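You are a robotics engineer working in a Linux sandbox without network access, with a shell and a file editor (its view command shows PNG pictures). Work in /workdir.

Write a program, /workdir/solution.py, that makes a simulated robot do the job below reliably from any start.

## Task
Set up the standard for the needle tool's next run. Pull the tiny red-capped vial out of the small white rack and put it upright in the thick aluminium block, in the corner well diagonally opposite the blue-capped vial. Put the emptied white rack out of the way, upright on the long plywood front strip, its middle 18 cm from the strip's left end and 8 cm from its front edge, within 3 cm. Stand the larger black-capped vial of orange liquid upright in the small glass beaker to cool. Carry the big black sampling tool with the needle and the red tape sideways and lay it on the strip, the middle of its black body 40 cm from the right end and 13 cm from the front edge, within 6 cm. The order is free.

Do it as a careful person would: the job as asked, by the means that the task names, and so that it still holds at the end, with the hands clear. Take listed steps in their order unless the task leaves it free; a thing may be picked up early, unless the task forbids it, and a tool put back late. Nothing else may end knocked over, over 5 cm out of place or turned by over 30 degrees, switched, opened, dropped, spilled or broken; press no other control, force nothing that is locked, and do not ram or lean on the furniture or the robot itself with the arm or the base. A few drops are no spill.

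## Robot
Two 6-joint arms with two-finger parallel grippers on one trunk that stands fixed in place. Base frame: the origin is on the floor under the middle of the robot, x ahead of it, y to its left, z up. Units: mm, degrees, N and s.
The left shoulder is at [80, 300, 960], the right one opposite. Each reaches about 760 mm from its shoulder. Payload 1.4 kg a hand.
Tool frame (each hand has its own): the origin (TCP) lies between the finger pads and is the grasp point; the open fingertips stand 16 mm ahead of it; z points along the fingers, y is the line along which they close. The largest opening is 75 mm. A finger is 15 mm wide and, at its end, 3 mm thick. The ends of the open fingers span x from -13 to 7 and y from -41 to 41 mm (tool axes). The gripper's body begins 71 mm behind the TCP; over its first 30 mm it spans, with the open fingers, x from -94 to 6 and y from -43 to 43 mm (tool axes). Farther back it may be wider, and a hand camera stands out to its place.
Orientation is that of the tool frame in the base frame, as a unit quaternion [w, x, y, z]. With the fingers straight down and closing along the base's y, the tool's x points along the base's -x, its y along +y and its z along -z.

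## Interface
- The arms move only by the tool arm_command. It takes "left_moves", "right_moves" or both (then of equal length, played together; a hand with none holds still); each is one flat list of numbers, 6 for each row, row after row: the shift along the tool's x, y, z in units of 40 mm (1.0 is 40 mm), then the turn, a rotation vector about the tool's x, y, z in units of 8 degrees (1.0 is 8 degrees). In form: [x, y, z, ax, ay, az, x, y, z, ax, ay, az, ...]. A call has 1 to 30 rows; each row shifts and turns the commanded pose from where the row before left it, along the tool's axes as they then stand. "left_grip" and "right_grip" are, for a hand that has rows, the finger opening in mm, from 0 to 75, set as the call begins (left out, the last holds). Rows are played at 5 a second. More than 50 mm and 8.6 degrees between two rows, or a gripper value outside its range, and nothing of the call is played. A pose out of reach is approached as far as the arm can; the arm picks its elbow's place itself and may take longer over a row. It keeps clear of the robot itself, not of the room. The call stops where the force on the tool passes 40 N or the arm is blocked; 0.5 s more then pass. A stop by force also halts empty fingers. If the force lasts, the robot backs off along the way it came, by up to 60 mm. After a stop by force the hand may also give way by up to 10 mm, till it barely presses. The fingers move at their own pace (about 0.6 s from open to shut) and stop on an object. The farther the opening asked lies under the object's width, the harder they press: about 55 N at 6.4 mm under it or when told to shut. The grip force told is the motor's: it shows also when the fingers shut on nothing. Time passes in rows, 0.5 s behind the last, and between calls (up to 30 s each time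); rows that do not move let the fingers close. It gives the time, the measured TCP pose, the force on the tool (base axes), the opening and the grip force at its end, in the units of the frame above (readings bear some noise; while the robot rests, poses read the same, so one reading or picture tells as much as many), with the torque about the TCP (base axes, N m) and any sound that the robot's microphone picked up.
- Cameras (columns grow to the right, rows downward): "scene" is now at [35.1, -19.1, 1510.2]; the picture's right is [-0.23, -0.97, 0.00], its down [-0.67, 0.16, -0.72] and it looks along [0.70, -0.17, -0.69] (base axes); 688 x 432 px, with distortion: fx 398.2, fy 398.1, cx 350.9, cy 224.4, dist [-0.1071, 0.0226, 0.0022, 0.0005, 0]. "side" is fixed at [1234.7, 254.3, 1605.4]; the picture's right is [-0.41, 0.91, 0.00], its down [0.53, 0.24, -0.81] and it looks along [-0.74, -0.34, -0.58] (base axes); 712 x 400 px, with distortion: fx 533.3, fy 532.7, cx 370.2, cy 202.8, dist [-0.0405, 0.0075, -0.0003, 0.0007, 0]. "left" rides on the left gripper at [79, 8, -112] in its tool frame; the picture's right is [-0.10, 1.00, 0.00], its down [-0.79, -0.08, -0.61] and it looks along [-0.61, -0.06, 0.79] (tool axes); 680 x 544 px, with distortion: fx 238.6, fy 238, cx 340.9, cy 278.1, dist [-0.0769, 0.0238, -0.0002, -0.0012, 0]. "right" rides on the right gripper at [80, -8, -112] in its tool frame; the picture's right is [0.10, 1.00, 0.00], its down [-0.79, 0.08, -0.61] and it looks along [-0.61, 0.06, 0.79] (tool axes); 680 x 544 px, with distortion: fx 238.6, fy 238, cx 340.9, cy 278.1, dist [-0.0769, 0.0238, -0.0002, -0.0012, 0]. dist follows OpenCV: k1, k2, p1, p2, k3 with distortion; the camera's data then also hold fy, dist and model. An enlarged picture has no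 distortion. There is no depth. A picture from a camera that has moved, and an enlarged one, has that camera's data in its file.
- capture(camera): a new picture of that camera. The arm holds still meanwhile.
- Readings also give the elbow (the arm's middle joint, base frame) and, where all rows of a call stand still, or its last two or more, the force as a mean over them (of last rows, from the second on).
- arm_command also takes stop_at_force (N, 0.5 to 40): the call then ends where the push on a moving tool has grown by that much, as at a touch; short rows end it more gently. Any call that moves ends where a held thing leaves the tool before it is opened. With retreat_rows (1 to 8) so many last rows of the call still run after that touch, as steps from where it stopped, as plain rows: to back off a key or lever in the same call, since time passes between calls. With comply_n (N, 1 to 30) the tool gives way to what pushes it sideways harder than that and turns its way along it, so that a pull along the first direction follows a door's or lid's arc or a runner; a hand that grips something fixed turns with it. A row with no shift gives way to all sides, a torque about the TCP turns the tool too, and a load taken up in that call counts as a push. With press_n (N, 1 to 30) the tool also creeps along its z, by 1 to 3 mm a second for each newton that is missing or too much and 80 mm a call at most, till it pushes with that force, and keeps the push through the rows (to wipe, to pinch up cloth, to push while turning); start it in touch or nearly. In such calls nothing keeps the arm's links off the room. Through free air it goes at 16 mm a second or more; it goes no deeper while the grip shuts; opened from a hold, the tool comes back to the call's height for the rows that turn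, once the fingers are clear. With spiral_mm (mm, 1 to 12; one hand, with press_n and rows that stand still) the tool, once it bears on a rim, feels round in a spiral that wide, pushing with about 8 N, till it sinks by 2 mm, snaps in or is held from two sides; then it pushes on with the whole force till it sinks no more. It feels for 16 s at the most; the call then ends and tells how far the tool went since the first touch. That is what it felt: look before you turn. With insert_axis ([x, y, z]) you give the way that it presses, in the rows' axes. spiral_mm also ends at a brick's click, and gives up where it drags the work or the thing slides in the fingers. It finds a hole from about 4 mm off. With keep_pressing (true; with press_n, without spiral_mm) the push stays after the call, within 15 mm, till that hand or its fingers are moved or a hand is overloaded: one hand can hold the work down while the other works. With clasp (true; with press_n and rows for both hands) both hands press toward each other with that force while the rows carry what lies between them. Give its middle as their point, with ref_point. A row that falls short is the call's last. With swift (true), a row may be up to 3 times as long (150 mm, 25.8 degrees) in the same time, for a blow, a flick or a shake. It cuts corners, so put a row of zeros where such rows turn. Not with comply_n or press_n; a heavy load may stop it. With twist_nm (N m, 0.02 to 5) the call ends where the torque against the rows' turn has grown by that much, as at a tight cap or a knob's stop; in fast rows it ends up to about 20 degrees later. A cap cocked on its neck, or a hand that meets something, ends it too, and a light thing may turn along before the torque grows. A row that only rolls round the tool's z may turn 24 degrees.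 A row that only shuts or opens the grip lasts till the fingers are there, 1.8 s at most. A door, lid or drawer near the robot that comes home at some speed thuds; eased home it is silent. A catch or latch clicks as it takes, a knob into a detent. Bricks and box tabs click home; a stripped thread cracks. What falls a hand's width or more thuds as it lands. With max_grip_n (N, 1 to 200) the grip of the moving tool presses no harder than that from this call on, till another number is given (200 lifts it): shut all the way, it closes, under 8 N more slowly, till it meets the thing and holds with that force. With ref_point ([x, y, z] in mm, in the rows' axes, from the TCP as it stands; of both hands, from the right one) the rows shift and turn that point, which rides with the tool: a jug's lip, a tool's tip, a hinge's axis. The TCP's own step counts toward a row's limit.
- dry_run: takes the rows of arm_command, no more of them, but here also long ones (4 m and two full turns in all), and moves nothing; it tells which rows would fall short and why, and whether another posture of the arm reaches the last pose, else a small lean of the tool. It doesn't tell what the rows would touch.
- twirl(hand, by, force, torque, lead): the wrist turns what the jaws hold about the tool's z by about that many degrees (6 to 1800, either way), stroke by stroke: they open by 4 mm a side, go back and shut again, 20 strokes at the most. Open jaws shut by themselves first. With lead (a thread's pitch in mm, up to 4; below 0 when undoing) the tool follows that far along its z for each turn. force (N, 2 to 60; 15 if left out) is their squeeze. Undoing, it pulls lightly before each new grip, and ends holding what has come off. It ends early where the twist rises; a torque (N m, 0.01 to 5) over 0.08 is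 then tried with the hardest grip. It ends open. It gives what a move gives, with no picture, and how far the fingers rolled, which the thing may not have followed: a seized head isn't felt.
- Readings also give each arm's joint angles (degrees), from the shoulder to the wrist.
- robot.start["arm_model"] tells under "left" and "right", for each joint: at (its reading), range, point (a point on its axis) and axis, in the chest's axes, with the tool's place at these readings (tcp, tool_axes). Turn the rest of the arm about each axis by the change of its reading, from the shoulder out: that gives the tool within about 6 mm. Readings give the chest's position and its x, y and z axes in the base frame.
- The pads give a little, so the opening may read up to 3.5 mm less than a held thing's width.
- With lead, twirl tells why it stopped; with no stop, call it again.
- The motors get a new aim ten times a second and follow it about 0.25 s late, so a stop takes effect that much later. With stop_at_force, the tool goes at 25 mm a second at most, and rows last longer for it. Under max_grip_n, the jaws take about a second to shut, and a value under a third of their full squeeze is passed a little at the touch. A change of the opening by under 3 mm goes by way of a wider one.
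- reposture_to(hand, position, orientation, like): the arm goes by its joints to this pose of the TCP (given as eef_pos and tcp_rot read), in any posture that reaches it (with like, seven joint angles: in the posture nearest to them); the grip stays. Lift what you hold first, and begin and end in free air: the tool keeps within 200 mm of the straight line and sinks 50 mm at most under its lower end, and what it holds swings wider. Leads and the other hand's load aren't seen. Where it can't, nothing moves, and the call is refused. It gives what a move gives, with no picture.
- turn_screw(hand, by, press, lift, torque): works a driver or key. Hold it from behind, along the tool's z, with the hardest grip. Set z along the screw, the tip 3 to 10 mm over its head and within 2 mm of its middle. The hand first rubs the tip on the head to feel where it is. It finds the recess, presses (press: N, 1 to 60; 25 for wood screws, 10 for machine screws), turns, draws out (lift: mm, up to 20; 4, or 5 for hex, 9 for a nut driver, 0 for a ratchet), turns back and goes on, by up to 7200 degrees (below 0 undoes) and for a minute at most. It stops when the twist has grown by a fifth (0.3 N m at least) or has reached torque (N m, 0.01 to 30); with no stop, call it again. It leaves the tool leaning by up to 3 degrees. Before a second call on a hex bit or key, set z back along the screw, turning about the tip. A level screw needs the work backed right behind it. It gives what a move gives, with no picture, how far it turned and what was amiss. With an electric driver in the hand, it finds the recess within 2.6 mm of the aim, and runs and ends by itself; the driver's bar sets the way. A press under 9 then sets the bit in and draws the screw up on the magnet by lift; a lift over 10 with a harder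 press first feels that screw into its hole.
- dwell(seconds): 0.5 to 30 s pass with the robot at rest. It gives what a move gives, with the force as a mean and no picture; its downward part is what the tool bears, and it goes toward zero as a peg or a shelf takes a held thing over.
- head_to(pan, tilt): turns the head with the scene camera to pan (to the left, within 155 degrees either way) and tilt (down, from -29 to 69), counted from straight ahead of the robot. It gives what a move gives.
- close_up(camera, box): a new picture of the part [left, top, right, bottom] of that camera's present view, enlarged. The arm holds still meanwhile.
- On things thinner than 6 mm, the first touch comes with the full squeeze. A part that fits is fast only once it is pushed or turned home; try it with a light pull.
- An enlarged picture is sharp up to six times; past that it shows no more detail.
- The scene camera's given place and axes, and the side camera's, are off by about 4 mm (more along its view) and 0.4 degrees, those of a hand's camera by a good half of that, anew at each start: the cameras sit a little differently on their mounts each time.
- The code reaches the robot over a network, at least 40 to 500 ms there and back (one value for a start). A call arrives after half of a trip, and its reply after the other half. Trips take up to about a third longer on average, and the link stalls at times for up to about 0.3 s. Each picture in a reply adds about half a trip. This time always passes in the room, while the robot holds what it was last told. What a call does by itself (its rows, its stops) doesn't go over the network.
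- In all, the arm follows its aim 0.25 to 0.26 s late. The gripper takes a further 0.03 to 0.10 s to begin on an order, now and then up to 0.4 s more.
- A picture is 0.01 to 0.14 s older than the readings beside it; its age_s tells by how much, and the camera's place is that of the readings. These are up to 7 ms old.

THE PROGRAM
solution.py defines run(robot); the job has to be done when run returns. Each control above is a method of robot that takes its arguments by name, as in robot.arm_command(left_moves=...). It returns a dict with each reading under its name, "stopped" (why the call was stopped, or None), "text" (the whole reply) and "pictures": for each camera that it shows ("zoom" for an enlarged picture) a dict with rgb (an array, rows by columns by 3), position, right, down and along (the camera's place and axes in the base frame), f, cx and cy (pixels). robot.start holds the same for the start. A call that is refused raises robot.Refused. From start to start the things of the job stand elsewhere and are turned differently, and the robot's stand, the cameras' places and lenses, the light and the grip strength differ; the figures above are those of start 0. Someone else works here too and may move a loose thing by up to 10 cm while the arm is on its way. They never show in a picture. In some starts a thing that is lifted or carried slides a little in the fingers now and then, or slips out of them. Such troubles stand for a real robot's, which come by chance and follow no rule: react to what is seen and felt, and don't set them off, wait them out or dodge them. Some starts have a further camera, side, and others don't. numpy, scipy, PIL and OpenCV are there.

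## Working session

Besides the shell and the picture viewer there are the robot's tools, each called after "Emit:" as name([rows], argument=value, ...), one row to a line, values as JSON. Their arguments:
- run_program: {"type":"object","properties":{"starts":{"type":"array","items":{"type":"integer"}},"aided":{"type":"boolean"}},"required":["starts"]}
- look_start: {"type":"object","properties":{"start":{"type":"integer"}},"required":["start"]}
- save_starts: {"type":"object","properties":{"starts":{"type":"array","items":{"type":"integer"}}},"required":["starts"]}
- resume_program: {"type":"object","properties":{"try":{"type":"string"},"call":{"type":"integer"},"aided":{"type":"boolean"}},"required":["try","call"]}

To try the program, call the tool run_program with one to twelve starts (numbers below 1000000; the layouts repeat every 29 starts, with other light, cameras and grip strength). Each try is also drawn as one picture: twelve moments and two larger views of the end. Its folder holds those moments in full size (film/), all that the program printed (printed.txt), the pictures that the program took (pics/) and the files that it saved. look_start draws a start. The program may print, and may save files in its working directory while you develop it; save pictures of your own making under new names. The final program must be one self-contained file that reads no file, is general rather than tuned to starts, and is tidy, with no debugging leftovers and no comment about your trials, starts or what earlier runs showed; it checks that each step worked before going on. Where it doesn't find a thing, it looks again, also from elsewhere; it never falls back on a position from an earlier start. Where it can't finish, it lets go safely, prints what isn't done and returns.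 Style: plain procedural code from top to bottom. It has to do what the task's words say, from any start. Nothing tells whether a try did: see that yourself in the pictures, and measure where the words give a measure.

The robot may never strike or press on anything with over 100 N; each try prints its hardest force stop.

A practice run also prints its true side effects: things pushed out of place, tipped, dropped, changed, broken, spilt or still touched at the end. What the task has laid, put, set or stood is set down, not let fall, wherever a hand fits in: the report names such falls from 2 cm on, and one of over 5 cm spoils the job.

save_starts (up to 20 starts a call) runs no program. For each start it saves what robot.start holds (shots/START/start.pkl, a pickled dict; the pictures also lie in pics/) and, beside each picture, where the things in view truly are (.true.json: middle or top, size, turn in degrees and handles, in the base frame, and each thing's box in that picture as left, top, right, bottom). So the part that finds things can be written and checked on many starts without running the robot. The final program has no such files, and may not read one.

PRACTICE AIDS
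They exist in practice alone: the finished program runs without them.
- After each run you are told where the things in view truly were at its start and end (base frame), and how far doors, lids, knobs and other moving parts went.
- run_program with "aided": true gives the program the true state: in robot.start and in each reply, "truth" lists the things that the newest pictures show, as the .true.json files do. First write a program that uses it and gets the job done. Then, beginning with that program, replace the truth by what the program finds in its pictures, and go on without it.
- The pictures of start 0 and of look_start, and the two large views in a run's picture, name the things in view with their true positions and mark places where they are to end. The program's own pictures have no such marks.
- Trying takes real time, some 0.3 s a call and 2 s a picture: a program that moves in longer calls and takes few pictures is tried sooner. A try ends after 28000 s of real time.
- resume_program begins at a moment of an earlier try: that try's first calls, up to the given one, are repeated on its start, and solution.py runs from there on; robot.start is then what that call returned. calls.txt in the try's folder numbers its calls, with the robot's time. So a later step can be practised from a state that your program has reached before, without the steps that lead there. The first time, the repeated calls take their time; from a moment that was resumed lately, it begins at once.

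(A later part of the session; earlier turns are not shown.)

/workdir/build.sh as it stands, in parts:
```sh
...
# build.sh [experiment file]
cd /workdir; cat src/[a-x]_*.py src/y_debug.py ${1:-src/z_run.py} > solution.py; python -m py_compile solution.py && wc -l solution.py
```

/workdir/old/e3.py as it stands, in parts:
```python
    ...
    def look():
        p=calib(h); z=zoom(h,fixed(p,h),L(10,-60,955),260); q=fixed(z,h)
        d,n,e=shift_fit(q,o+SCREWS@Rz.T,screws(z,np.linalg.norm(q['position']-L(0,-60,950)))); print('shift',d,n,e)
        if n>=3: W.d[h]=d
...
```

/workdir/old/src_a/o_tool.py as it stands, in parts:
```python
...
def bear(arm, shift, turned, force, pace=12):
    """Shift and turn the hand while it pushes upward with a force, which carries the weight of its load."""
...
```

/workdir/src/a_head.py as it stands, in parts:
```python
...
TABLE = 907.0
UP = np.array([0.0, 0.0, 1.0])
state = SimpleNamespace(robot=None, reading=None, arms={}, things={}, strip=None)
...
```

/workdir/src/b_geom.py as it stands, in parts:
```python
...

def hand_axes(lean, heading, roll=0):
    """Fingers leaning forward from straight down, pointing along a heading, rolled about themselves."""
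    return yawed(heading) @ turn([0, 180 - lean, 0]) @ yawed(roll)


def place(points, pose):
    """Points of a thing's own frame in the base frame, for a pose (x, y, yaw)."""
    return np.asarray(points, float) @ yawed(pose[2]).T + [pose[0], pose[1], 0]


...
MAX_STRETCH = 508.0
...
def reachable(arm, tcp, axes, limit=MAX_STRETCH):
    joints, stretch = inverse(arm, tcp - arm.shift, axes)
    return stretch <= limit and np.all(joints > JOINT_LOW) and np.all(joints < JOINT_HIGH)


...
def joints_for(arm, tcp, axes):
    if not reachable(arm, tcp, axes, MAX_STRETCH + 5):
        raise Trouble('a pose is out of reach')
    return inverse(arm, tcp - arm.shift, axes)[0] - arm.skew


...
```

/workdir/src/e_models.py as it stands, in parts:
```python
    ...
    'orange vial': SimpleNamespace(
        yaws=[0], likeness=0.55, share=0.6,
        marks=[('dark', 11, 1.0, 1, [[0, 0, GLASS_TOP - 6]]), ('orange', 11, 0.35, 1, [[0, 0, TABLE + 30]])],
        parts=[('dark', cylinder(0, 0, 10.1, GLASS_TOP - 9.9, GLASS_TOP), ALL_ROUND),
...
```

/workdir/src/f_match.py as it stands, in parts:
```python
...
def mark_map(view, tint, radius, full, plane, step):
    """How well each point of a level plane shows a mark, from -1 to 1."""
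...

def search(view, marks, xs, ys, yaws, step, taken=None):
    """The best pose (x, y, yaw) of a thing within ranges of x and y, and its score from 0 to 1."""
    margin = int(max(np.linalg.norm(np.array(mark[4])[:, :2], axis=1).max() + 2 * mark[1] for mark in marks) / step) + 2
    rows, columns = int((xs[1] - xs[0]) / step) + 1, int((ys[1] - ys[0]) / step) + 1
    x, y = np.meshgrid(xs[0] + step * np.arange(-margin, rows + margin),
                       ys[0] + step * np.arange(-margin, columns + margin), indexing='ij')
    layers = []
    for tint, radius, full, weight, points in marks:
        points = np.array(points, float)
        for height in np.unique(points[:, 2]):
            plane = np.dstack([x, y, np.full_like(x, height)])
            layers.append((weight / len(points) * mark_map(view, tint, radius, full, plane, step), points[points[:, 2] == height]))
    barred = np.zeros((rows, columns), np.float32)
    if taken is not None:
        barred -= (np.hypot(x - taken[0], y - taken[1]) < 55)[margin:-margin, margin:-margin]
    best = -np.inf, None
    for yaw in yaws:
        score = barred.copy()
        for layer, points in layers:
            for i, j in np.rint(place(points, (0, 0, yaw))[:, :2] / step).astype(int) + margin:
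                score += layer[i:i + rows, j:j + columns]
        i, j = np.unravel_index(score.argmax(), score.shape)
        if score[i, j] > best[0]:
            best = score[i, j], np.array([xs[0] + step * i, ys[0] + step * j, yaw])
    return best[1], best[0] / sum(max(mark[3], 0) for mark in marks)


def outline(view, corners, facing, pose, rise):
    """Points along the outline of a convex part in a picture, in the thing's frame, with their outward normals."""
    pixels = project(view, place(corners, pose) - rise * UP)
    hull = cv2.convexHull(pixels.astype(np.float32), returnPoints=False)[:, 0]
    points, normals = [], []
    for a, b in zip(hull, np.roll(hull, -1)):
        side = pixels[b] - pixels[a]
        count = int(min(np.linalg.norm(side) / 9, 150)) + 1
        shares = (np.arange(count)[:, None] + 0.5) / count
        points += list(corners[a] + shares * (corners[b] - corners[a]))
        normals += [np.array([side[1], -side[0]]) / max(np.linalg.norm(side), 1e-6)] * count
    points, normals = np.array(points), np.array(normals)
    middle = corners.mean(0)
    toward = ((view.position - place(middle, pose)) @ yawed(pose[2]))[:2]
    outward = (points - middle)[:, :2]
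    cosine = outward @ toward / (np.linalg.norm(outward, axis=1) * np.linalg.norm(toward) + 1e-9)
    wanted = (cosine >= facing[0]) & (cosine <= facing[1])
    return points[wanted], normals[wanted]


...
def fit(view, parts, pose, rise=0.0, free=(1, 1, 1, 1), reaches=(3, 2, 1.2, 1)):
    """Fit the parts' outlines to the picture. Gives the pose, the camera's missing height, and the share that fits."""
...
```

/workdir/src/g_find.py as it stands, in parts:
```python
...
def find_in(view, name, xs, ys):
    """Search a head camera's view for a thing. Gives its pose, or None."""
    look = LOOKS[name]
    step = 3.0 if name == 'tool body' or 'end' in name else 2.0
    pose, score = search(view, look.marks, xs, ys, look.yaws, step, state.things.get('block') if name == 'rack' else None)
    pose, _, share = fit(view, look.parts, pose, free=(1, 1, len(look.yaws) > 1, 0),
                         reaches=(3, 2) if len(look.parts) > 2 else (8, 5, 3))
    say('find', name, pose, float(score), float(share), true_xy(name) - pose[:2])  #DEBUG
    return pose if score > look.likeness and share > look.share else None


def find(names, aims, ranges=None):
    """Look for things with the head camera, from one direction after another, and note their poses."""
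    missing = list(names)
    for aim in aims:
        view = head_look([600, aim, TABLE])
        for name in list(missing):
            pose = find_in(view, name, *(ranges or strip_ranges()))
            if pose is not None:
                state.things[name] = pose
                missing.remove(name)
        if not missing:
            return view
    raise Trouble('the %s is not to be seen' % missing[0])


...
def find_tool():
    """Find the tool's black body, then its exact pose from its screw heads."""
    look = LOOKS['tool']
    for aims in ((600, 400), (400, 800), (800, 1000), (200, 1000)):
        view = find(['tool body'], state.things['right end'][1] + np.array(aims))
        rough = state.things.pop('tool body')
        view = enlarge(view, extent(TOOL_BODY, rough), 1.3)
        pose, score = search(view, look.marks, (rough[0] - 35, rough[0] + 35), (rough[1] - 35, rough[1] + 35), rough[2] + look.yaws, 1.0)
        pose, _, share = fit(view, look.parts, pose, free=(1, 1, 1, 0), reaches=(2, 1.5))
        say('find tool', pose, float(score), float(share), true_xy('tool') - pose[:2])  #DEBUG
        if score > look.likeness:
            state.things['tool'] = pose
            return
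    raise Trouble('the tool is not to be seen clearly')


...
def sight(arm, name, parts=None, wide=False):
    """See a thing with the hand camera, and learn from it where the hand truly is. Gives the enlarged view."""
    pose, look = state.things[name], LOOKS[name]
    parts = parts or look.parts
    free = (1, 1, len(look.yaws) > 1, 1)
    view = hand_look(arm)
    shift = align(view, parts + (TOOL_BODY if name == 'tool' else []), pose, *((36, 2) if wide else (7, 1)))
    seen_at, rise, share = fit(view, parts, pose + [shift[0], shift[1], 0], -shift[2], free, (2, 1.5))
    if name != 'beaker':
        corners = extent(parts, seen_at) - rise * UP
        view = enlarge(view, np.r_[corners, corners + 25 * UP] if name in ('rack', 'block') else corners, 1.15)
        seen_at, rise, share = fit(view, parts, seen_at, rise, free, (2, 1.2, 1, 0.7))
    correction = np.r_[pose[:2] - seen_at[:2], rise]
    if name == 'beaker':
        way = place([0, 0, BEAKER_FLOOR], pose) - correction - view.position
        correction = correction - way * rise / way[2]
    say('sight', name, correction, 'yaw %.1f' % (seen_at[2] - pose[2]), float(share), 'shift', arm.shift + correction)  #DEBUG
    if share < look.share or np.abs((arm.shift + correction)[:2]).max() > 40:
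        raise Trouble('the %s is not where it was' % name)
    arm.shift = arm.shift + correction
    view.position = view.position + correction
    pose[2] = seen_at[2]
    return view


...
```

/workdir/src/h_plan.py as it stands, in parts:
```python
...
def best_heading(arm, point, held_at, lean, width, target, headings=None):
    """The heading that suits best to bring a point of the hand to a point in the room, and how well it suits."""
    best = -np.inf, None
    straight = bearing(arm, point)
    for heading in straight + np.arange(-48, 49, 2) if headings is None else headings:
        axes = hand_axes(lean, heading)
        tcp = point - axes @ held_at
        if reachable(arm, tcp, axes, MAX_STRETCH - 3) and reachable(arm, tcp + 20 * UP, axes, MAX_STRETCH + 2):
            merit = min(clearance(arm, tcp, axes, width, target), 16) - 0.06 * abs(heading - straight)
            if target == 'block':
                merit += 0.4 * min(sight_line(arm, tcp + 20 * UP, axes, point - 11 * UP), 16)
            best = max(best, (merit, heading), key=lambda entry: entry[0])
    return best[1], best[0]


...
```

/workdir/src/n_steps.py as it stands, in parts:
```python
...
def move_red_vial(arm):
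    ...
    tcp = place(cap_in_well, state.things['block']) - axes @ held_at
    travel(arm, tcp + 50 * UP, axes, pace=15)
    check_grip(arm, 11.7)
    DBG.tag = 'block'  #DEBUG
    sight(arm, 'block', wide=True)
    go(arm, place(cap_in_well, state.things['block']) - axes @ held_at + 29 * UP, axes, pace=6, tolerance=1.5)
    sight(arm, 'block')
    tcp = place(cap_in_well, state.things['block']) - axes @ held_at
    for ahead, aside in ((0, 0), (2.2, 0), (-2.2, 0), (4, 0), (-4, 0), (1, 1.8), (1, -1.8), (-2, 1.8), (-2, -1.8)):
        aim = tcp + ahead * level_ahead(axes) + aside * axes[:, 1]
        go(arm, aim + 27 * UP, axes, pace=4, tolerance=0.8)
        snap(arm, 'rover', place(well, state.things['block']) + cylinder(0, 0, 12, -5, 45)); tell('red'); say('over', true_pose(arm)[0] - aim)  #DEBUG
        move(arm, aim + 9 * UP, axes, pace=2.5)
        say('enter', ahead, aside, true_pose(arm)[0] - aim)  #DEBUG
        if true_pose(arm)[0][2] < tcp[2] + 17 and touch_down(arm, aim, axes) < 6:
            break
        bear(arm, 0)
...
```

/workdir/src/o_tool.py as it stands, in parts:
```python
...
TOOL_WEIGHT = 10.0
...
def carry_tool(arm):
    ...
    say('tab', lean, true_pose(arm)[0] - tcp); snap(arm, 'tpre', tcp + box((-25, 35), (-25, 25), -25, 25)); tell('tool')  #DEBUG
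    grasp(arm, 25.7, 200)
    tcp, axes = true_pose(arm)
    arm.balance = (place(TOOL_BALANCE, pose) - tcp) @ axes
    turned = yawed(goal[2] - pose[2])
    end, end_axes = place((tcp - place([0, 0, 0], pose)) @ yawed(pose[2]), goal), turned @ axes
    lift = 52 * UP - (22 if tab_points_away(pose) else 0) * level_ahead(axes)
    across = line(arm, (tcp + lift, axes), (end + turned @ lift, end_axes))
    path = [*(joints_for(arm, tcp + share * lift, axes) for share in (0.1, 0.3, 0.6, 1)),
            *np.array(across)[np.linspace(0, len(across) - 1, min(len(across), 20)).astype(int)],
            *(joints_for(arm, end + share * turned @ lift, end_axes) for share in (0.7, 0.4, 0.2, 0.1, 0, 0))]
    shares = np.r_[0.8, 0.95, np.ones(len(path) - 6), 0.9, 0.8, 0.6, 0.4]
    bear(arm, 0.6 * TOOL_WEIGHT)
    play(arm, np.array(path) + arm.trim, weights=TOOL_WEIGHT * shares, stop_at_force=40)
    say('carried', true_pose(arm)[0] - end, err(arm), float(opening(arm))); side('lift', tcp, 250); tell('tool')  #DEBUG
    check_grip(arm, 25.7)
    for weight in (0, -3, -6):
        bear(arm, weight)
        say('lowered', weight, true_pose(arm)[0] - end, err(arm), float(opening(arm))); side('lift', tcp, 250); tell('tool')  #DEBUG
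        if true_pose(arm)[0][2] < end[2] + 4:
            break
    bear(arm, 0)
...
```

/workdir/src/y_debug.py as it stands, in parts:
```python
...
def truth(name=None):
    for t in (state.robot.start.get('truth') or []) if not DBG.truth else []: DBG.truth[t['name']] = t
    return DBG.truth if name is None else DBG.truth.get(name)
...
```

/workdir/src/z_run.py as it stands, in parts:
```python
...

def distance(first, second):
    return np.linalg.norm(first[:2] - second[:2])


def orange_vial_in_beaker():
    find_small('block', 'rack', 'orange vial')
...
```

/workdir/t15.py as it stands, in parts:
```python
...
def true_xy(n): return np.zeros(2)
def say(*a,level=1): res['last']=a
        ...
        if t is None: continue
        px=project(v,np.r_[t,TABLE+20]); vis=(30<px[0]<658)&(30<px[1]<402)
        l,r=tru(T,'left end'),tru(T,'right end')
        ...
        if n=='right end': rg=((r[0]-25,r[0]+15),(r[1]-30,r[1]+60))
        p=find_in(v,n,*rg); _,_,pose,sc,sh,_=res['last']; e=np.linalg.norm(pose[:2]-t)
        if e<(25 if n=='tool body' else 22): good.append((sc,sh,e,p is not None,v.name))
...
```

```bash
cd /workdir; python - <<'E'
def sub(f,a,b,n=1):
    s=open(f).read(); assert s.count(a)>=1,(f,a); open(f,'w').write(s.replace(a,b) if n==0 else s.replace(a,b,n))
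# candidates from the wide search
f='src/f_match.py'
s=open(f).read(); i=s.index('def search'); j=s.index('def outline')
s=s[:i]+'''def search(view, marks, xs, ys, yaws, step):
    """Yield the likeliest poses (x, y, yaw) of a thing within ranges of x and y, each with a score from 0 to 1."""
    margin = int(max(np.linalg.norm(np.array(mark[4])[:, :2], axis=1).max() + 2 * mark[1] for mark in marks) / step) + 2
    rows, columns = int((xs[1] - xs[0]) / step) + 1, int((ys[1] - ys[0]) / step) + 1
    x, y = np.meshgrid(xs[0] + step * np.arange(-margin, rows + margin),
                       ys[0] + step * np.arange(-margin, columns + margin), indexing='ij')
    layers = []
    for tint, radius, full, weight, points in marks:
        points = np.array(points, float)
        for height in np.unique(points[:, 2]):
            plane = np.dstack([x, y, np.full_like(x, height)])
            layers.append((weight / len(points) * mark_map(view, tint, radius, full, plane, step), points[points[:, 2] == height]))
    scores = np.zeros((len(yaws), rows, columns), np.float32)
    for score, yaw in zip(scores, yaws):
        for layer, points in layers:
            for i, j in np.rint(place(points, (0, 0, yaw))[:, :2] / step).astype(int) + margin:
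                score += layer[i:i + rows, j:j + columns]
    best, apart = scores.max(0) / sum(max(mark[3], 0) for mark in marks), int(20 / step)
    for _ in range(8):
        i, j = np.unravel_index(best.argmax(), best.shape)
        yield np.array([xs[0] + step * i, ys[0] + step * j, yaws[scores[:, i, j].argmax()]], float), best[i, j]
        best[max(i - apart, 0):i + apart, max(j - apart, 0):j + apart] = -1


'''+s[j:]
open(f,'w').write(s)
f='src/g_find.py'
s=open(f).read(); i=s.index('    pose, score = search(view, look.marks, xs'); j=s.index('def find(')
s=s[:i]+'''    for pose, score in search(view, look.marks, xs, ys, look.yaws, step):
        if score < look.likeness:
            break
        if name in ('rack', 'beaker') and distance(pose, state.things['block']) < 65:
            continue
        pose, _, share = fit(view, look.parts, pose, free=(1, 1, len(look.yaws) > 1, 0),
                             reaches=(3, 2) if len(look.parts) > 2 else (8, 5, 3))
        say('find', name, pose, float(score), float(share), true_xy(name) - pose[:2])  #DEBUG
        if share > look.share:
            return pose
    return None


'''+s[j:]
s=s.replace("pose, score = search(view, look.marks, (rough[0] - 35, rough[0] + 35), (rough[1] - 35, rough[1] + 35), rough[2] + look.yaws, 1.0)","pose, score = next(search(view, look.marks, rough[0] + [-35, 35], rough[1] + [-35, 35], rough[2] + look.yaws, 1.0))")
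s=s.replace("share < look.share or","share < min(look.share, 0.6) or")
open(f,'w').write(s)
sub('src/z_run.py','''def distance(first, second):
    return np.linalg.norm(first[:2] - second[:2])


''','')
sub('src/b_geom.py','def hand_axes','''def distance(first, second):
    return np.linalg.norm(first[:2] - second[:2])


def hand_axes''')
sub('src/e_models.py',"yaws=[0], likeness=0.55, share=0.6,","yaws=[0], likeness=0.4, share=0.7,")
sub('src/e_models.py',"[[0, 0, TABLE + 30]]","[[0, 0, TABLE + 27]]")
sub('src/h_plan.py',"reachable(arm, tcp + 20 * UP, axes, MAX_STRETCH + 2)","reachable(arm, tcp + 30 * UP, axes)")
sub('src/n_steps.py',"((0, 0), (2.2, 0), (-2.2, 0), (4, 0), (-4, 0), (1, 1.8), (1, -1.8), (-2, 1.8), (-2, -1.8))","((-1.5, 0), (-3.7, 0), (0.7, 0), (-1.5, 1.6), (-1.5, -1.6), (3, 0), (-6, 0), (-3.5, 1.6), (-3.5, -1.6), (0.5, 1.6), (0.5, -1.6))")
sub('src/o_tool.py',"""    path = [*(joints_for(arm, tcp + share * lift, axes) for share in (0.1, 0.3, 0.6, 1)),
            *np.array(across)[np.linspace(0, len(across) - 1, min(len(across), 20)).astype(int)],""","""    path = [*(joints_for(arm, tcp + share * lift, axes) for share in (0, 0, 0, 0, 0.1, 0.3, 0.6, 1)),
            *np.array(across)[np.linspace(0, len(across) - 1, min(len(across), 16)).astype(int)],""")
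sub('src/o_tool.py',"""np.r_[0.8, 0.95, np.ones(len(path) - 6), 0.9, 0.8, 0.6, 0.4]
    bear(arm, 0.6 * TOOL_WEIGHT)
""","""np.r_[0.15, 0.3, 0.45, 0.6, 0.8, 0.95, np.ones(len(path) - 10), 0.9, 0.8, 0.6, 0.4]
""")
s=open('t15.py').read()
s=s.replace("p=find_in(v,n,*rg); _,_,pose","res['last']=(0,0,np.zeros(3),0,0,0); p=find_in(v,n,*rg); _,_,pose").replace("        px=project","        if v.truth.get('reaction vial') and n=='beaker' and v.truth['reaction vial']['centre'][2]>944: continue\n        px=project")
open('t15.py','w').write(s)
E
./build.sh; time python t15.py "orange vial,beaker,rack" 2>&1 | cut -c1-600
```

```text
1303 solution.py
orange vial 288 score [0.47 0.59 0.76] share [0.   0.9  0.98] err [ 6.96 12.89 16.1 ] rejected ['012_s0/v001_survey_scene']
   wrong visible []
   not visible: max (0.47, 0.43, 290, False, '011_s0/v001_survey_scene') accepted []
beaker 149 score [0.61 0.64 0.72] share [0.66 0.75 0.88] err [ 5.65 11.74 15.62] rejected []
   wrong visible []
   not visible: max (0.0, 0.0, 529, False, '017_s3/v002_survey_scene') accepted []
rack 278 score [0.57 0.69 0.92] share [0.93 0.99 0.99] err [ 8.25 15.89 18.22] rejected []
   wrong visible []
   not visible: max (0.0, 0.0, 826, False, '010_s22/v005_survey_scene') accepted []
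real	3m2.647s
user	2m56.448s
sys	0m8.563s
```

Emit:
run_program(starts=[10,11,12,13,15,16,17,18,19,20,21,22], aided=true)

```text
start 10: the program ran to its end; ended at 406 s after 207 calls; force stops 0; side effects: none; picture: runs/027_start10/film.png
truly, at the start (base frame, mm): red-capped standard vial middle [672.0, 336.0, 926.0], turned -90.0 degrees; front right well of the vial block top [623.0, 95.0, 926.0], turned -90.0 degrees; reaction vial middle [530.0, 220.0, 942.0], turned -90.0 degrees; small beaker middle [545.0, 69.0, 944.0], turned 163.0 degrees; white vial rack middle [708.0, 318.0, 915.0], turned -90.0 degrees; plywood front strip top [621.0, -85.0, 907.0], turned -90.0 degrees; needle sampling tool middle [615.0, -228.0, 948.0], turned -15.0 degrees; reaction vial cap middle [530.0, 220.0, 975.0], turned -90.0 degrees; syringe plunger middle [577.0, -165.0, 931.0], slid to 0.0 (shut 0.0, open 30.0); solvent vial middle [613.0, -169.0, 961.0], turned -15.0 degrees; vial cap middle [672.0, 336.0, 942.0], turned -90.0 degrees; solvent vial cap middle [615.0, -163.0, 961.0], turned -15.0 degrees; solvent vial middle [665.0, -182.0, 961.0], turned -15.0 degrees; aluminum vial block middle [650.0, 140.0, 927.0], turned -90.0 degrees; sample vial middle [677.0, 185.0, 942.0], turned -90.0 degrees; vial cap middle [677.0, 185.0, 958.0], turned -90.0 degrees
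truly, at the end (base frame, mm): red-capped standard vial middle [623.0, 94.0, 942.0], turned -152.0 degrees; front right well of the vial block top [623.0, 95.0, 926.0], turned -90.0 degrees; reaction vial middle [550.0, 65.0, 946.0], turned -106.0 degrees; small beaker middle [545.0, 69.0, 944.0], turned 163.0 degrees; white vial rack middle [567.0, 370.0, 915.0], turned -90.0 degrees; plywood front strip top [621.0, -85.0, 907.0], turned -90.0 degrees; needle sampling tool middle [595.0, -348.0, 948.0], turned -1.0 degrees
truly, parts that move: syringe plunger slides from 0 (shut) to 30 (open) mm: 0 at the start, 0 to 0 on the way, 0 at the end; heat knob turns from 0 (shut) to 270 (open) degrees: 0 at the start, 0 to 0 on the way, 0 at the end; hotplate power switch turns from -12 (shut) to 12 (open) degrees: 12 at the start, 12 to 12 on the way, 12 at the end; stir knob turns from 0 (shut) to 270 (open) degrees: 0 at the start, 0 to 0 on the way, 0 at the end

start 11: the program ran to its end; ended at 391 s after 219 calls; force stops 0; side effects: none; picture: runs/027_start11/film.png
truly, at the start (base frame, mm): red-capped standard vial middle [625.0, 289.0, 926.0], turned -90.0 degrees; front right well of the vial block top [573.0, 95.0, 926.0], turned -90.0 degrees; reaction vial middle [480.0, 220.0, 942.0], turned -90.0 degrees; small beaker middle [567.0, 29.0, 944.0], turned -86.0 degrees; white vial rack middle [661.0, 271.0, 915.0], turned -90.0 degrees; plywood front strip top [571.0, -85.0, 907.0], turned -90.0 degrees; needle sampling tool middle [599.0, -238.0, 948.0], turned 162.0 degrees; reaction vial cap middle [480.0, 220.0, 975.0], turned -90.0 degrees; solvent vial cap middle [544.0, -286.0, 961.0], turned 162.0 degrees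; solvent vial middle [546.0, -280.0, 961.0], turned 162.0 degrees; solvent vial cap middle [595.0, -303.0, 961.0], turned 162.0 degrees; solvent vial middle [597.0, -297.0, 961.0], turned 162.0 degrees; vial cap middle [625.0, 289.0, 942.0], turned -90.0 degrees; syringe plunger middle [632.0, -303.0, 931.0], slid to 0.0 (shut 0.0, open 30.0); aluminum vial block middle [600.0, 140.0, 927.0], turned -90.0 degrees; vial cap middle [627.0, 185.0, 958.0], turned -90.0 degrees
truly, at the end (base frame, mm): red-capped standard vial middle [573.0, 95.0, 942.0], turned -159.0 degrees; front right well of the vial block top [573.0, 95.0, 926.0], turned -90.0 degrees; reaction vial middle [568.0, 26.0, 946.0], turned -107.0 degrees; small beaker middle [567.0, 29.0, 944.0], turned -86.0 degrees; white vial rack middle [524.0, 373.0, 915.0], turned -90.0 degrees; plywood front strip top [571.0, -85.0, 907.0], turned -90.0 degrees; needle sampling tool middle [586.0, -299.0, 948.0], turned -180.0 degrees; solvent vial cap middle [549.0, -362.0, 961.0], turned -180.0 degrees; solvent vial middle [549.0, -356.0, 961.0], turned -180.0 degrees; solvent vial cap middle [602.0, -362.0, 961.0], turned -179.0 degrees; solvent vial middle [602.0, -356.0, 961.0], turned -179.0 degrees
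truly, parts that move: syringe plunger slides from 0 (shut) to 30 (open) mm: 0 at the start, 0 to 0 on the way, 0 at the end; hotplate power switch turns from -12 (shut) to 12 (open) degrees: 12 at the start, 12 to 12 on the way, 12 at the end; heat knob turns from 0 (shut) to 270 (open) degrees: 0 at the start, 0 to 0 on the way, 0 at the end; stir knob turns from 0 (shut) to 270 (open) degrees: 0 at the start, 0 to 0 on the way, 0 at the end
carry tool: the right arm was stopped.

start 12: the program ran to its end; ended at 444 s after 219 calls; force stops 0; side effects: none; picture: runs/027_start12/film.png
truly, at the start (base frame, mm): red-capped standard vial middle [511.0, 279.0, 926.0], turned -90.0 degrees; front right well of the vial block top [623.0, 45.0, 926.0], turned -90.0 degrees; reaction vial middle [530.0, 170.0, 942.0], turned -90.0 degrees; small beaker middle [519.0, -12.0, 944.0], turned 176.0 degrees; white vial rack middle [547.0, 261.0, 915.0], turned -90.0 degrees; plywood front strip top [621.0, -135.0, 907.0], turned -90.0 degrees; needle sampling tool middle [631.0, -273.0, 948.0], turned -11.0 degrees; syringe plunger middle [589.0, -213.0, 931.0], slid to 0.0 (shut 0.0, open 30.0); solvent vial middle [625.0, -214.0, 961.0], turned -11.0 degrees; solvent vial cap middle [627.0, -208.0, 961.0], turned -11.0 degrees; solvent vial middle [677.0, -224.0, 961.0], turned -11.0 degrees; solvent vial cap middle [679.0, -218.0, 961.0], turned -11.0 degrees; vial cap middle [511.0, 279.0, 942.0], turned -90.0 degrees; lab wipe cloth middle [653.0, 698.0, 872.0]
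truly, at the end (base frame, mm): red-capped standard vial middle [624.0, 45.0, 942.0], turned -111.0 degrees; front right well of the vial block top [623.0, 45.0, 926.0], turned -90.0 degrees; reaction vial middle [524.0, -17.0, 946.0], turned -109.0 degrees; small beaker middle [519.0, -12.0, 944.0], turned 176.0 degrees; white vial rack middle [572.0, 318.0, 915.0], turned -91.0 degrees; plywood front strip top [621.0, -135.0, 907.0], turned -90.0 degrees; needle sampling tool middle [597.0, -395.0, 948.0], turned -1.0 degrees; syringe plunger middle [546.0, -343.0, 931.0], slid to 0.0 (shut 0.0, open 30.0); solvent vial middle [582.0, -338.0, 961.0], turned -1.0 degrees
truly, parts that move: syringe plunger slides from 0 (shut) to 30 (open) mm: 0 at the start, 0 to 0 on the way, 0 at the end

start 13: the program ran to its end; ended at 373 s after 207 calls; force stops 0; side effects: none; picture: runs/027_start13/film.png
truly, at the start (base frame, mm): front right well of the vial block top [623.0, 45.0, 926.0], turned -90.0 degrees; reaction vial middle [530.0, 170.0, 942.0], turned -90.0 degrees; small beaker middle [522.0, 86.0, 944.0], turned -178.0 degrees; white vial rack middle [711.0, 211.0, 915.0], turned -90.0 degrees; plywood front strip top [621.0, -135.0, 907.0], turned -90.0 degrees; needle sampling tool middle [646.0, -307.0, 948.0], turned -4.0 degrees; reaction vial cap middle [530.0, 170.0, 975.0], turned -90.0 degrees; syringe plunger middle [597.0, -252.0, 931.0], slid to 0.0 (shut 0.0, open 30.0); solvent vial middle [634.0, -249.0, 961.0], turned -4.0 degrees; solvent vial cap middle [634.0, -243.0, 961.0], turned -4.0 degrees; solvent vial middle [687.0, -253.0, 961.0], turned -4.0 degrees; solvent vial cap middle [687.0, -247.0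, 961.0], turned -4.0 degrees; sample vial middle [677.0, 135.0, 942.0], turned -90.0 degrees; aluminum vial block middle [650.0, 90.0, 927.0], turned -90.0 degrees; vial cap middle [677.0, 135.0, 958.0], turned -90.0 degrees
truly, at the end (base frame, mm): red-capped standard vial middle [624.0, 44.0, 942.0], turned -127.0 degrees; front right well of the vial block top [623.0, 45.0, 926.0], turned -90.0 degrees; reaction vial middle [528.0, 83.0, 946.0], turned -99.0 degrees; small beaker middle [522.0, 86.0, 944.0], turned -178.0 degrees; white vial rack middle [566.0, 326.0, 915.0], turned -91.0 degrees; plywood front strip top [621.0, -135.0, 907.0], turned -90.0 degrees; needle sampling tool middle [598.0, -411.0, 948.0], turned -1.0 degrees; syringe plunger middle [547.0, -359.0, 931.0], slid to 0.0 (shut 0.0, open 30.0)
truly, parts that move: syringe plunger slides from 0 (shut) to 30 (open) mm: 0 at the start, 0 to 0 on the way, 0 at the end; hotplate power switch turns from -12 (shut) to 12 (open) degrees: 12 at the start, 12 to 12 on the way, 12 at the end; heat knob turns from 0 (shut) to 270 (open) degrees: 0 at the start, 0 to 0 on the way, 0 at the end; stir knob turns from 0 (shut) to 270 (open) degrees: 0 at the start, 0 to 0 on the way, 0 at the end

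start 15: the program ran to its end; ended at 392 s after 218 calls; force stops 0; side effects: none; picture: runs/027_start15/film.png
truly, at the start (base frame, mm): red-capped standard vial middle [644.0, 380.0, 926.0], turned -90.0 degrees; front right well of the vial block top [673.0, 45.0, 926.0], turned -90.0 degrees; reaction vial middle [580.0, 170.0, 942.0], turned -90.0 degrees; small beaker middle [569.0, 57.0, 944.0], turned -33.0 degrees; white vial rack middle [680.0, 362.0, 915.0], turned -90.0 degrees; plywood front strip top [671.0, -135.0, 907.0], turned -90.0 degrees; needle sampling tool middle [707.0, -237.0, 948.0], turned 19.0 degrees; syringe plunger middle [641.0, -205.0, 931.0], slid to 0.0 (shut 0.0, open 30.0); solvent vial middle [673.0, -189.0, 961.0], turned 19.0 degrees; solvent vial cap middle [671.0, -183.0, 961.0], turned 19.0 degrees; solvent vial middle [724.0, -172.0, 961.0], turned 19.0 degrees; solvent vial cap middle [722.0, -166.0, 961.0], turned 19.0 degrees; vial cap middle [644.0, 380.0, 942.0], turned -90.0 degrees; lab wipe cloth middle [703.0, 698.0, 872.0]
truly, at the end (base frame, mm): red-capped standard vial middle [673.0, 45.0, 942.0], turned -130.0 degrees; front right well of the vial block top [673.0, 45.0, 926.0], turned -90.0 degrees; reaction vial middle [575.0, 53.0, 946.0], turned -101.0 degrees; small beaker middle [569.0, 57.0, 944.0], turned -33.0 degrees; white vial rack middle [619.0, 324.0, 915.0], turned -90.0 degrees; plywood front strip top [671.0, -135.0, 907.0], turned -90.0 degrees; needle sampling tool middle [648.0, -395.0, 948.0], turned 0.0 degrees
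truly, parts that move: syringe plunger slides from 0 (shut) to 30 (open) mm: 0 at the start, 0 to 0 on the way, 0 at the end; hotplate power switch turns from -12 (shut) to 12 (open) degrees: 12 at the start, 12 to 12 on the way, 12 at the end; chromatograph power switch turns from -12 (shut) to 12 (open) degrees: 12 at the start, 12 to 12 on the way, 12 at the end; heat knob turns from 0 (shut) to 270 (open) degrees: 0 at the start, 0 to 0 on the way, 0 at the end

start 16: the program ran to its end; ended at 321 s after 185 calls; force stops 0; side effects: none; picture: runs/027_start16/film.png
truly, at the start (base frame, mm): red-capped standard vial middle [550.0, 406.0, 926.0], turned -90.0 degrees; front right well of the vial block top [573.0, 95.0, 926.0], turned -90.0 degrees; reaction vial middle [480.0, 220.0, 942.0], turned -90.0 degrees; small beaker middle [470.0, 47.0, 944.0], turned 126.0 degrees; white vial rack middle [586.0, 388.0, 915.0], turned -90.0 degrees; plywood front strip top [571.0, -85.0, 907.0], turned -90.0 degrees; needle sampling tool middle [560.0, -200.0, 948.0], turned 180.0 degrees; solvent vial cap middle [523.0, -263.0, 961.0], turned 180.0 degrees; solvent vial middle [523.0, -257.0, 961.0], turned 180.0 degrees; solvent vial cap middle [576.0, -263.0, 961.0], turned 180.0 degrees; solvent vial middle [576.0, -257.0, 961.0], turned 180.0 degrees; syringe plunger middle [612.0, -252.0, 931.0], slid to 0.0 (shut 0.0, open 30.0); vial cap middle [550.0, 406.0, 942.0], turned -90.0 degrees; lab wipe cloth middle [603.0, 748.0, 872.0]; reaction vial cap middle [480.0, 220.0, 975.0], turned -90.0 degrees
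truly, at the end (base frame, mm): red-capped standard vial middle [574.0, 94.0, 942.0], turned -124.0 degrees; front right well of the vial block top [573.0, 95.0, 926.0], turned -90.0 degrees; reaction vial middle [476.0, 43.0, 946.0], turned -111.0 degrees; small beaker middle [470.0, 47.0, 944.0], turned 126.0 degrees; white vial rack middle [518.0, 372.0, 915.0], turned -90.0 degrees; plywood front strip top [571.0, -85.0, 907.0], turned -90.0 degrees; needle sampling tool middle [583.0, -303.0, 948.0], turned 179.0 degrees; solvent vial cap middle [546.0, -365.0, 961.0], turned 179.0 degrees; solvent vial middle [546.0, -359.0, 961.0], turned 179.0 degrees; solvent vial cap middle [599.0, -366.0, 961.0], turned 179.0 degrees; solvent vial middle [599.0, -359.0, 961.0], turned 179.0 degrees
truly, parts that move: syringe plunger slides from 0 (shut) to 30 (open) mm: 0 at the start, 0 to 0 on the way, 0 at the end; hotplate power switch turns from -12 (shut) to 12 (open) degrees: 12 at the start, 12 to 12 on the way, 12 at the end; heat knob turns from 0 (shut) to 270 (open) degrees: 0 at the start, 0 to 0 on the way, 0 at the end; stir knob turns from 0 (shut) to 270 (open) degrees: 0 at the start, 0 to 0 on the way, 0 at the end; chromatograph power switch turns from -12 (shut) to 12 (open) degrees: 12 at the start, 12 to 12 on the way, 12 at the end

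start 17: the program ran to its end; ended at 378 s after 204 calls; force stops 0; side effects: none; picture: runs/027_start17/film.png
truly, at the start (base frame, mm): red-capped standard vial middle [665.0, 335.0, 926.0], turned -90.0 degrees; front right well of the vial block top [623.0, 95.0, 926.0], turned -90.0 degrees; reaction vial middle [530.0, 220.0, 942.0], turned -90.0 degrees; small beaker middle [548.0, 70.0, 944.0], turned 146.0 degrees; white vial rack middle [701.0, 317.0, 915.0], turned -90.0 degrees; needle sampling tool middle [584.0, -189.0, 948.0], turned -1.0 degrees; syringe plunger middle [532.0, -137.0, 931.0], slid to 0.0 (shut 0.0, open 30.0); solvent vial middle [568.0, -132.0, 961.0], turned -1.0 degrees; solvent vial cap middle [568.0, -126.0, 961.0], turned -1.0 degrees; solvent vial middle [621.0, -133.0, 961.0], turned -1.0 degrees; solvent vial cap middle [621.0, -126.0, 961.0], turned -1.0 degrees; lab wipe cloth middle [653.0, 748.0, 872.0]; reaction vial cap middle [530.0, 220.0, 975.0], turned -90.0 degrees
truly, at the end (base frame, mm): red-capped standard vial middle [624.0, 95.0, 942.0], turned -157.0 degrees; front right well of the vial block top [623.0, 95.0, 926.0], turned -90.0 degrees; reaction vial middle [550.0, 67.0, 946.0], turned -106.0 degrees; small beaker middle [548.0, 70.0, 944.0], turned 146.0 degrees; white vial rack middle [573.0, 371.0, 915.0], turned -90.0 degrees; plywood front strip top [621.0, -85.0, 907.0], turned -90.0 degrees; needle sampling tool middle [600.0, -352.0, 948.0], turned -1.0 degrees
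truly, parts that move: syringe plunger slides from 0 (shut) to 30 (open) mm: 0 at the start, 0 to 0 on the way, -0 at the end; hotplate power switch turns from -12 (shut) to 12 (open) degrees: 12 at the start, 12 to 12 on the way, 12 at the end; heat knob turns from 0 (shut) to 270 (open) degrees: 0 at the start, 0 to 0 on the way, 0 at the end; stir knob turns from 0 (shut) to 270 (open) degrees: 0 at the start, 0 to 0 on the way, 0 at the end; chromatograph power switch turns from -12 (shut) to 12 (open) degrees: 12 at the start, 12 to 12 on the way, 12 at the end; purge key slides from 0 (shut) to 2 (open) mm: -0 at the start, -0 to -0 on the way, -0 at the end
clear rack away: the rack is not where it was.

start 18: the program ran to its end; ended at 334 s after 191 calls; force stops 0; side effects: none; picture: runs/027_start18/film.png
truly, at the start (base frame, mm): front right well of the vial block top [623.0, 145.0, 926.0], turned -90.0 degrees; reaction vial middle [530.0, 270.0, 942.0], turned -90.0 degrees; small beaker middle [532.0, 181.0, 944.0], turned 161.0 degrees; white vial rack middle [704.0, 309.0, 915.0], turned -90.0 degrees; plywood front strip top [621.0, -35.0, 907.0], turned -90.0 degrees; needle sampling tool middle [584.0, -115.0, 948.0], turned -179.0 degrees; reaction vial cap middle [530.0, 270.0, 975.0], turned -90.0 degrees; solvent vial cap middle [548.0, -178.0, 961.0], turned -179.0 degrees; aluminum vial block middle [650.0, 190.0, 927.0], turned -90.0 degrees; solvent vial middle [548.0, -172.0, 961.0], turned -179.0 degrees; solvent vial cap middle [601.0, -178.0, 961.0], turned -179.0 degrees; solvent vial middle [601.0, -171.0, 961.0], turned -179.0 degrees; syringe plunger middle [637.0, -166.0, 931.0], slid to 0.0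 (shut 0.0, open 30.0)
truly, at the end (base frame, mm): red-capped standard vial middle [623.0, 145.0, 942.0], turned -80.0 degrees; front right well of the vial block top [623.0, 145.0, 926.0], turned -90.0 degrees; reaction vial middle [539.0, 177.0, 946.0], turned -102.0 degrees; small beaker middle [532.0, 181.0, 944.0], turned 160.0 degrees; white vial rack middle [568.0, 424.0, 915.0], turned -90.0 degrees; plywood front strip top [621.0, -35.0, 907.0], turned -90.0 degrees; needle sampling tool middle [639.0, -249.0, 948.0], turned -179.0 degrees
truly, parts that move: syringe plunger slides from 0 (shut) to 30 (open) mm: 0 at the start, 0 to 0 on the way, 0 at the end; hotplate power switch turns from -12 (shut) to 12 (open) degrees: 12 at the start, 12 to 12 on the way, 12 at the end; heat knob turns from 0 (shut) to 270 (open) degrees: 0 at the start, 0 to 0 on the way, 0 at the end; stir knob turns from 0 (shut) to 270 (open) degrees: 0 at the start, 0 to 0 on the way, 0 at the end

start 19: the program ran to its end; ended at 460 s after 250 calls; force stops 0; side effects: none; picture: runs/027_start19/film.png
truly, at the start (base frame, mm): red-capped standard vial middle [570.0, 461.0, 926.0], turned -90.0 degrees; front right well of the vial block top [623.0, 145.0, 926.0], turned -90.0 degrees; reaction vial middle [530.0, 270.0, 942.0], turned -90.0 degrees; small beaker middle [526.0, 153.0, 944.0], turned -70.0 degrees; white vial rack middle [606.0, 443.0, 915.0], turned -90.0 degrees; plywood front strip top [621.0, -35.0, 907.0], turned -90.0 degrees; needle sampling tool middle [624.0, -122.0, 948.0], turned 8.0 degrees; syringe plunger middle [565.0, -78.0, 931.0], slid to 0.0 (shut 0.0, open 30.0); solvent vial middle [600.0,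 -68.0, 961.0], turned 8.0 degrees; solvent vial cap middle [599.0, -62.0, 961.0], turned 8.0 degrees; solvent vial middle [653.0, -61.0, 961.0], turned 8.0 degrees; vial cap middle [570.0, 461.0, 942.0], turned -90.0 degrees; solvent vial cap middle [652.0, -54.0, 961.0], turned 8.0 degrees; reaction vial cap middle [530.0, 270.0, 975.0], turned -90.0 degrees
truly, at the end (base frame, mm): red-capped standard vial middle [624.0, 145.0, 942.0], turned -138.0 degrees; front right well of the vial block top [623.0, 145.0, 926.0], turned -90.0 degrees; reaction vial middle [530.0, 150.0, 946.0], turned -104.0 degrees; small beaker middle [526.0, 153.0, 944.0], turned -70.0 degrees; white vial rack middle [566.0, 420.0, 915.0], turned -89.0 degrees; plywood front strip top [621.0, -35.0, 907.0], turned -90.0 degrees; needle sampling tool middle [599.0, -298.0, 948.0], turned 0.0 degrees
truly, parts that move: syringe plunger slides from 0 (shut) to 30 (open) mm: 0 at the start, 0 to 0 on the way, 0 at the end; hotplate power switch turns from -12 (shut) to 12 (open) degrees: 12 at the start, 12 to 12 on the way, 12 at the end; heat knob turns from 0 (shut) to 270 (open) degrees: 0 at the start, 0 to 0 on the way, 0 at the end

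start 20: the program crashed; ended at 276 s after 147 calls; force stops 0; side effects: none; picture: runs/027_start20/film.png
truly, at the start (base frame, mm): red-capped standard vial middle [606.0, 371.0, 926.0], turned -90.0 degrees; front right well of the vial block top [573.0, 45.0, 926.0], turned -90.0 degrees; reaction vial middle [480.0, 170.0, 942.0], turned -90.0 degrees; small beaker middle [470.0, 31.0, 944.0], turned 86.0 degrees; white vial rack middle [642.0, 353.0, 915.0], turned -90.0 degrees; plywood front strip top [571.0, -135.0, 907.0], turned -90.0 degrees; needle sampling tool middle [593.0, -235.0, 948.0], turned 168.0 degrees; reaction vial cap middle [480.0, 170.0, 975.0], turned -90.0 degrees; solvent vial cap middle [544.0, -289.0, 961.0], turned 168.0 degrees; solvent vial middle [545.0, -282.0, 961.0], turned 168.0 degrees; solvent vial cap middle [595.0, -300.0, 961.0], turned 168.0 degrees; solvent vial middle [597.0, -294.0, 961.0], turned 168.0 degrees; vial cap middle [606.0, 371.0, 942.0], turned -90.0 degrees; aluminum vial block middle [600.0, 90.0, 927.0], turned -90.0 degrees; sample vial middle [627.0, 135.0, 942.0], turned -90.0 degrees; vial cap middle [627.0, 135.0, 958.0], turned -90.0 degrees
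truly, at the end (base frame, mm): red-capped standard vial middle [574.0, 44.0, 942.0], turned -124.0 degrees; front right well of the vial block top [573.0, 45.0, 926.0], turned -90.0 degrees; reaction vial middle [477.0, 23.0, 946.0], turned -106.0 degrees; small beaker middle [470.0, 31.0, 944.0], turned 87.0 degrees; white vial rack middle [575.0, 337.0, 915.0], turned -89.0 degrees; plywood front strip top [571.0, -135.0, 907.0], turned -90.0 degrees; needle sampling tool middle [593.0, -235.0, 948.0], turned 168.0 degrees; sample vial middle [627.0, 135.0, 942.0], turned -90.0 degrees; vial cap middle [627.0, 135.0, 958.0], turned -90.0 degrees; aluminum vial block middle [600.0, 90.0, 927.0], turned -90.0 degrees; vial cap middle [574.0, 44.0, 958.0], turned -124.0 degrees; reaction vial cap middle [477.0, 23.0, 979.0], turned -106.0 degrees; paper label middle [851.0, 255.0, 921.0], turned -90.0 degrees; lab wipe cloth middle [603.0, 698.0, 872.0]; solvent vial cap middle [544.0, -289.0, 961.0], turned 168.0 degrees; heat knob middle [924.0, 176.0, 950.0], turned to 0.0 degrees (shut 0.0, open 270.0)
truly, parts that move: hotplate power switch turns from -12 (shut) to 12 (open) degrees: 12 at the start, 12 to 12 on the way, 12 at the end; heat knob turns from 0 (shut) to 270 (open) degrees: 0 at the start, 0 to 0 on the way, 0 at the end; chromatograph power switch turns from -12 (shut) to 12 (open) degrees: 12 at the start, 12 to 12 on the way, 12 at the end
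clear rack away: the left arm was stopped.
Traceback (most recent call last):
  File "solution.py", line 1302, in run
    if not see_to(arm, step, is_done):
           ~~~~~~^^^^^^^^^^^^^^^^^^^^
  File "solution.py", line 1277, in see_to
    step(arm)
    ~~~~^^^^^
  File "solution.py", line 1062, in clear_rack_away
    travel(arm, tcp + 18 * UP, axes, pace=15, margin=5)
    ~~~~~~^^^^^^^^^^^^^^^^^^^^^^^^^^^^^^^^^^^^^^^^^^^^^
  File "solution.py", line 855, in travel
    run_through(arm, np.array(waypoints) + arm.trim, pace, grip)
    ~~~~~~~~~~~^^^^^^^^^^^^^^^^^^^^^^^^^^^^^^^^^^^^^^^^^^^^^^^^^
  File "solution.py", line 176, in run_through
    play(arm, np.array([np.interp(stations, along, column) for column in points.T]).T, grip, **options)
    ~~~~^^^^^^^^^^^^^^^^^^^^^^^^^^^^^^^^^^^^^^^^^^^^^^^^^^^^^^^^^^^^^^^^^^^^^^^^^^^^^^^^^^^^^^^^^^^^^^^
  File "solution.py", line 165, in play
    raise Trouble('the %s arm was stopped' % arm.name)
<run_path>.Trouble: the left arm was stopped

start 21: the program ran to its end; ended at 334 s after 191 calls; force stops 0; side effects: none; picture: runs/027_start21/film.png
truly, at the start (base frame, mm): red-capped standard vial middle [475.0, 342.0, 926.0], turned -90.0 degrees; front right well of the vial block top [573.0, 95.0, 926.0], turned -90.0 degrees; reaction vial middle [480.0, 220.0, 942.0], turned -90.0 degrees; small beaker middle [509.0, 98.0, 944.0], turned 72.0 degrees; white vial rack middle [511.0, 324.0, 915.0], turned -90.0 degrees; plywood front strip top [571.0, -85.0, 907.0], turned -90.0 degrees; needle sampling tool middle [553.0, -209.0, 948.0], turned 170.0 degrees; solvent vial cap middle [506.0, -265.0, 961.0], turned 170.0 degrees; solvent vial middle [507.0, -258.0, 961.0], turned 170.0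 degrees; solvent vial cap middle [558.0, -274.0, 961.0], turned 170.0 degrees; solvent vial middle [559.0, -268.0, 961.0], turned 170.0 degrees; vial cap middle [475.0, 342.0, 942.0], turned -90.0 degrees; lab wipe cloth middle [603.0, 748.0, 872.0]; reaction vial cap middle [480.0, 220.0, 975.0], turned -90.0 degrees
truly, at the end (base frame, mm): red-capped standard vial middle [574.0, 94.0, 942.0], turned -122.0 degrees; front right well of the vial block top [573.0, 95.0, 926.0], turned -90.0 degrees; reaction vial middle [513.0, 94.0, 946.0], turned -104.0 degrees; small beaker middle [509.0, 98.0, 944.0], turned 72.0 degrees; white vial rack middle [522.0, 372.0, 915.0], turned -90.0 degrees; plywood front strip top [571.0, -85.0, 907.0], turned -90.0 degrees; needle sampling tool middle [585.0, -294.0, 948.0], turned -179.0 degrees; solvent vial cap middle [548.0, -357.0, 961.0], turned -179.0 degrees; solvent vial middle [548.0, -351.0, 961.0], turned -179.0 degrees; solvent vial cap middle [600.0, -356.0, 961.0], turned -179.0 degrees
truly, parts that move: hotplate power switch turns from -12 (shut) to 12 (open) degrees: 12 at the start, 12 to 12 on the way, 12 at the end; stir knob turns from 0 (shut) to 270 (open) degrees: 0 at the start, 0 to 0 on the way, 0 at the end; heat knob turns from 0 (shut) to 270 (open) degrees: 0 at the start, 0 to 0 on the way, 0 at the end; syringe plunger slides from 0 (shut) to 30 (open) mm: 0 at the start, 0 to 0 on the way, 0 at the end
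clear rack away: the rack is not where it was.

start 22: the program ran to its end; ended at 447 s after 240 calls; force stops 0; side effects: none; picture: runs/027_start22/film.png
truly, at the start (base frame, mm): red-capped standard vial middle [650.0, 479.0, 926.0], turned -90.0 degrees; front right well of the vial block top [623.0, 145.0, 926.0], turned -90.0 degrees; reaction vial middle [530.0, 270.0, 942.0], turned -90.0 degrees; small beaker middle [519.0, 153.0, 944.0], turned 15.0 degrees; white vial rack middle [686.0, 461.0, 915.0], turned -90.0 degrees; plywood front strip top [621.0, -35.0, 907.0], turned -90.0 degrees; needle sampling tool middle [658.0, -157.0, 948.0], turned 10.0 degrees; syringe plunger middle [597.0, -116.0, 931.0], slid to 0.0 (shut 0.0, open 30.0); solvent vial middle [632.0, -104.0, 961.0], turned 10.0 degrees; solvent vial cap middle [631.0, -98.0, 961.0], turned 10.0 degrees; solvent vial middle [684.0, -95.0, 961.0], turned 10.0 degrees; solvent vial cap middle [683.0, -88.0, 961.0], turned 10.0 degrees; reaction vial cap middle [530.0, 270.0, 975.0], turned -90.0 degrees; lab wipe cloth middle [653.0, 798.0, 872.0]
truly, at the end (base frame, mm): red-capped standard vial middle [624.0, 145.0, 942.0], turned -134.0 degrees; front right well of the vial block top [623.0, 145.0, 926.0], turned -90.0 degrees; reaction vial middle [526.0, 146.0, 946.0], turned -105.0 degrees; small beaker middle [519.0, 153.0, 944.0], turned 15.0 degrees; white vial rack middle [572.0, 420.0, 915.0], turned -90.0 degrees; plywood front strip top [621.0, -35.0, 907.0], turned -90.0 degrees; needle sampling tool middle [597.0, -298.0, 948.0], turned 0.0 degrees
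truly, parts that move: syringe plunger slides from 0 (shut) to 30 (open) mm: 0 at the start, 0 to 0 on the way, 0 at the end; hotplate power switch turns from -12 (shut) to 12 (open) degrees: 12 at the start, 12 to 12 on the way, 12 at the end; chromatograph power switch turns from -12 (shut) to 12 (open) degrees: 12 at the start, 12 to 12 on the way, 12 at the end; heat knob turns from 0 (shut) to 270 (open) degrees: 0 at the start, 0 to 0 on the way, 0 at the end; purge key slides from 0 (shut) to 2 (open) mm: -0 at the start, -0 to -0 on the way, -0 at the end
carry tool: the tool is not where it was.
carry tool: the tool is not where it was.
```

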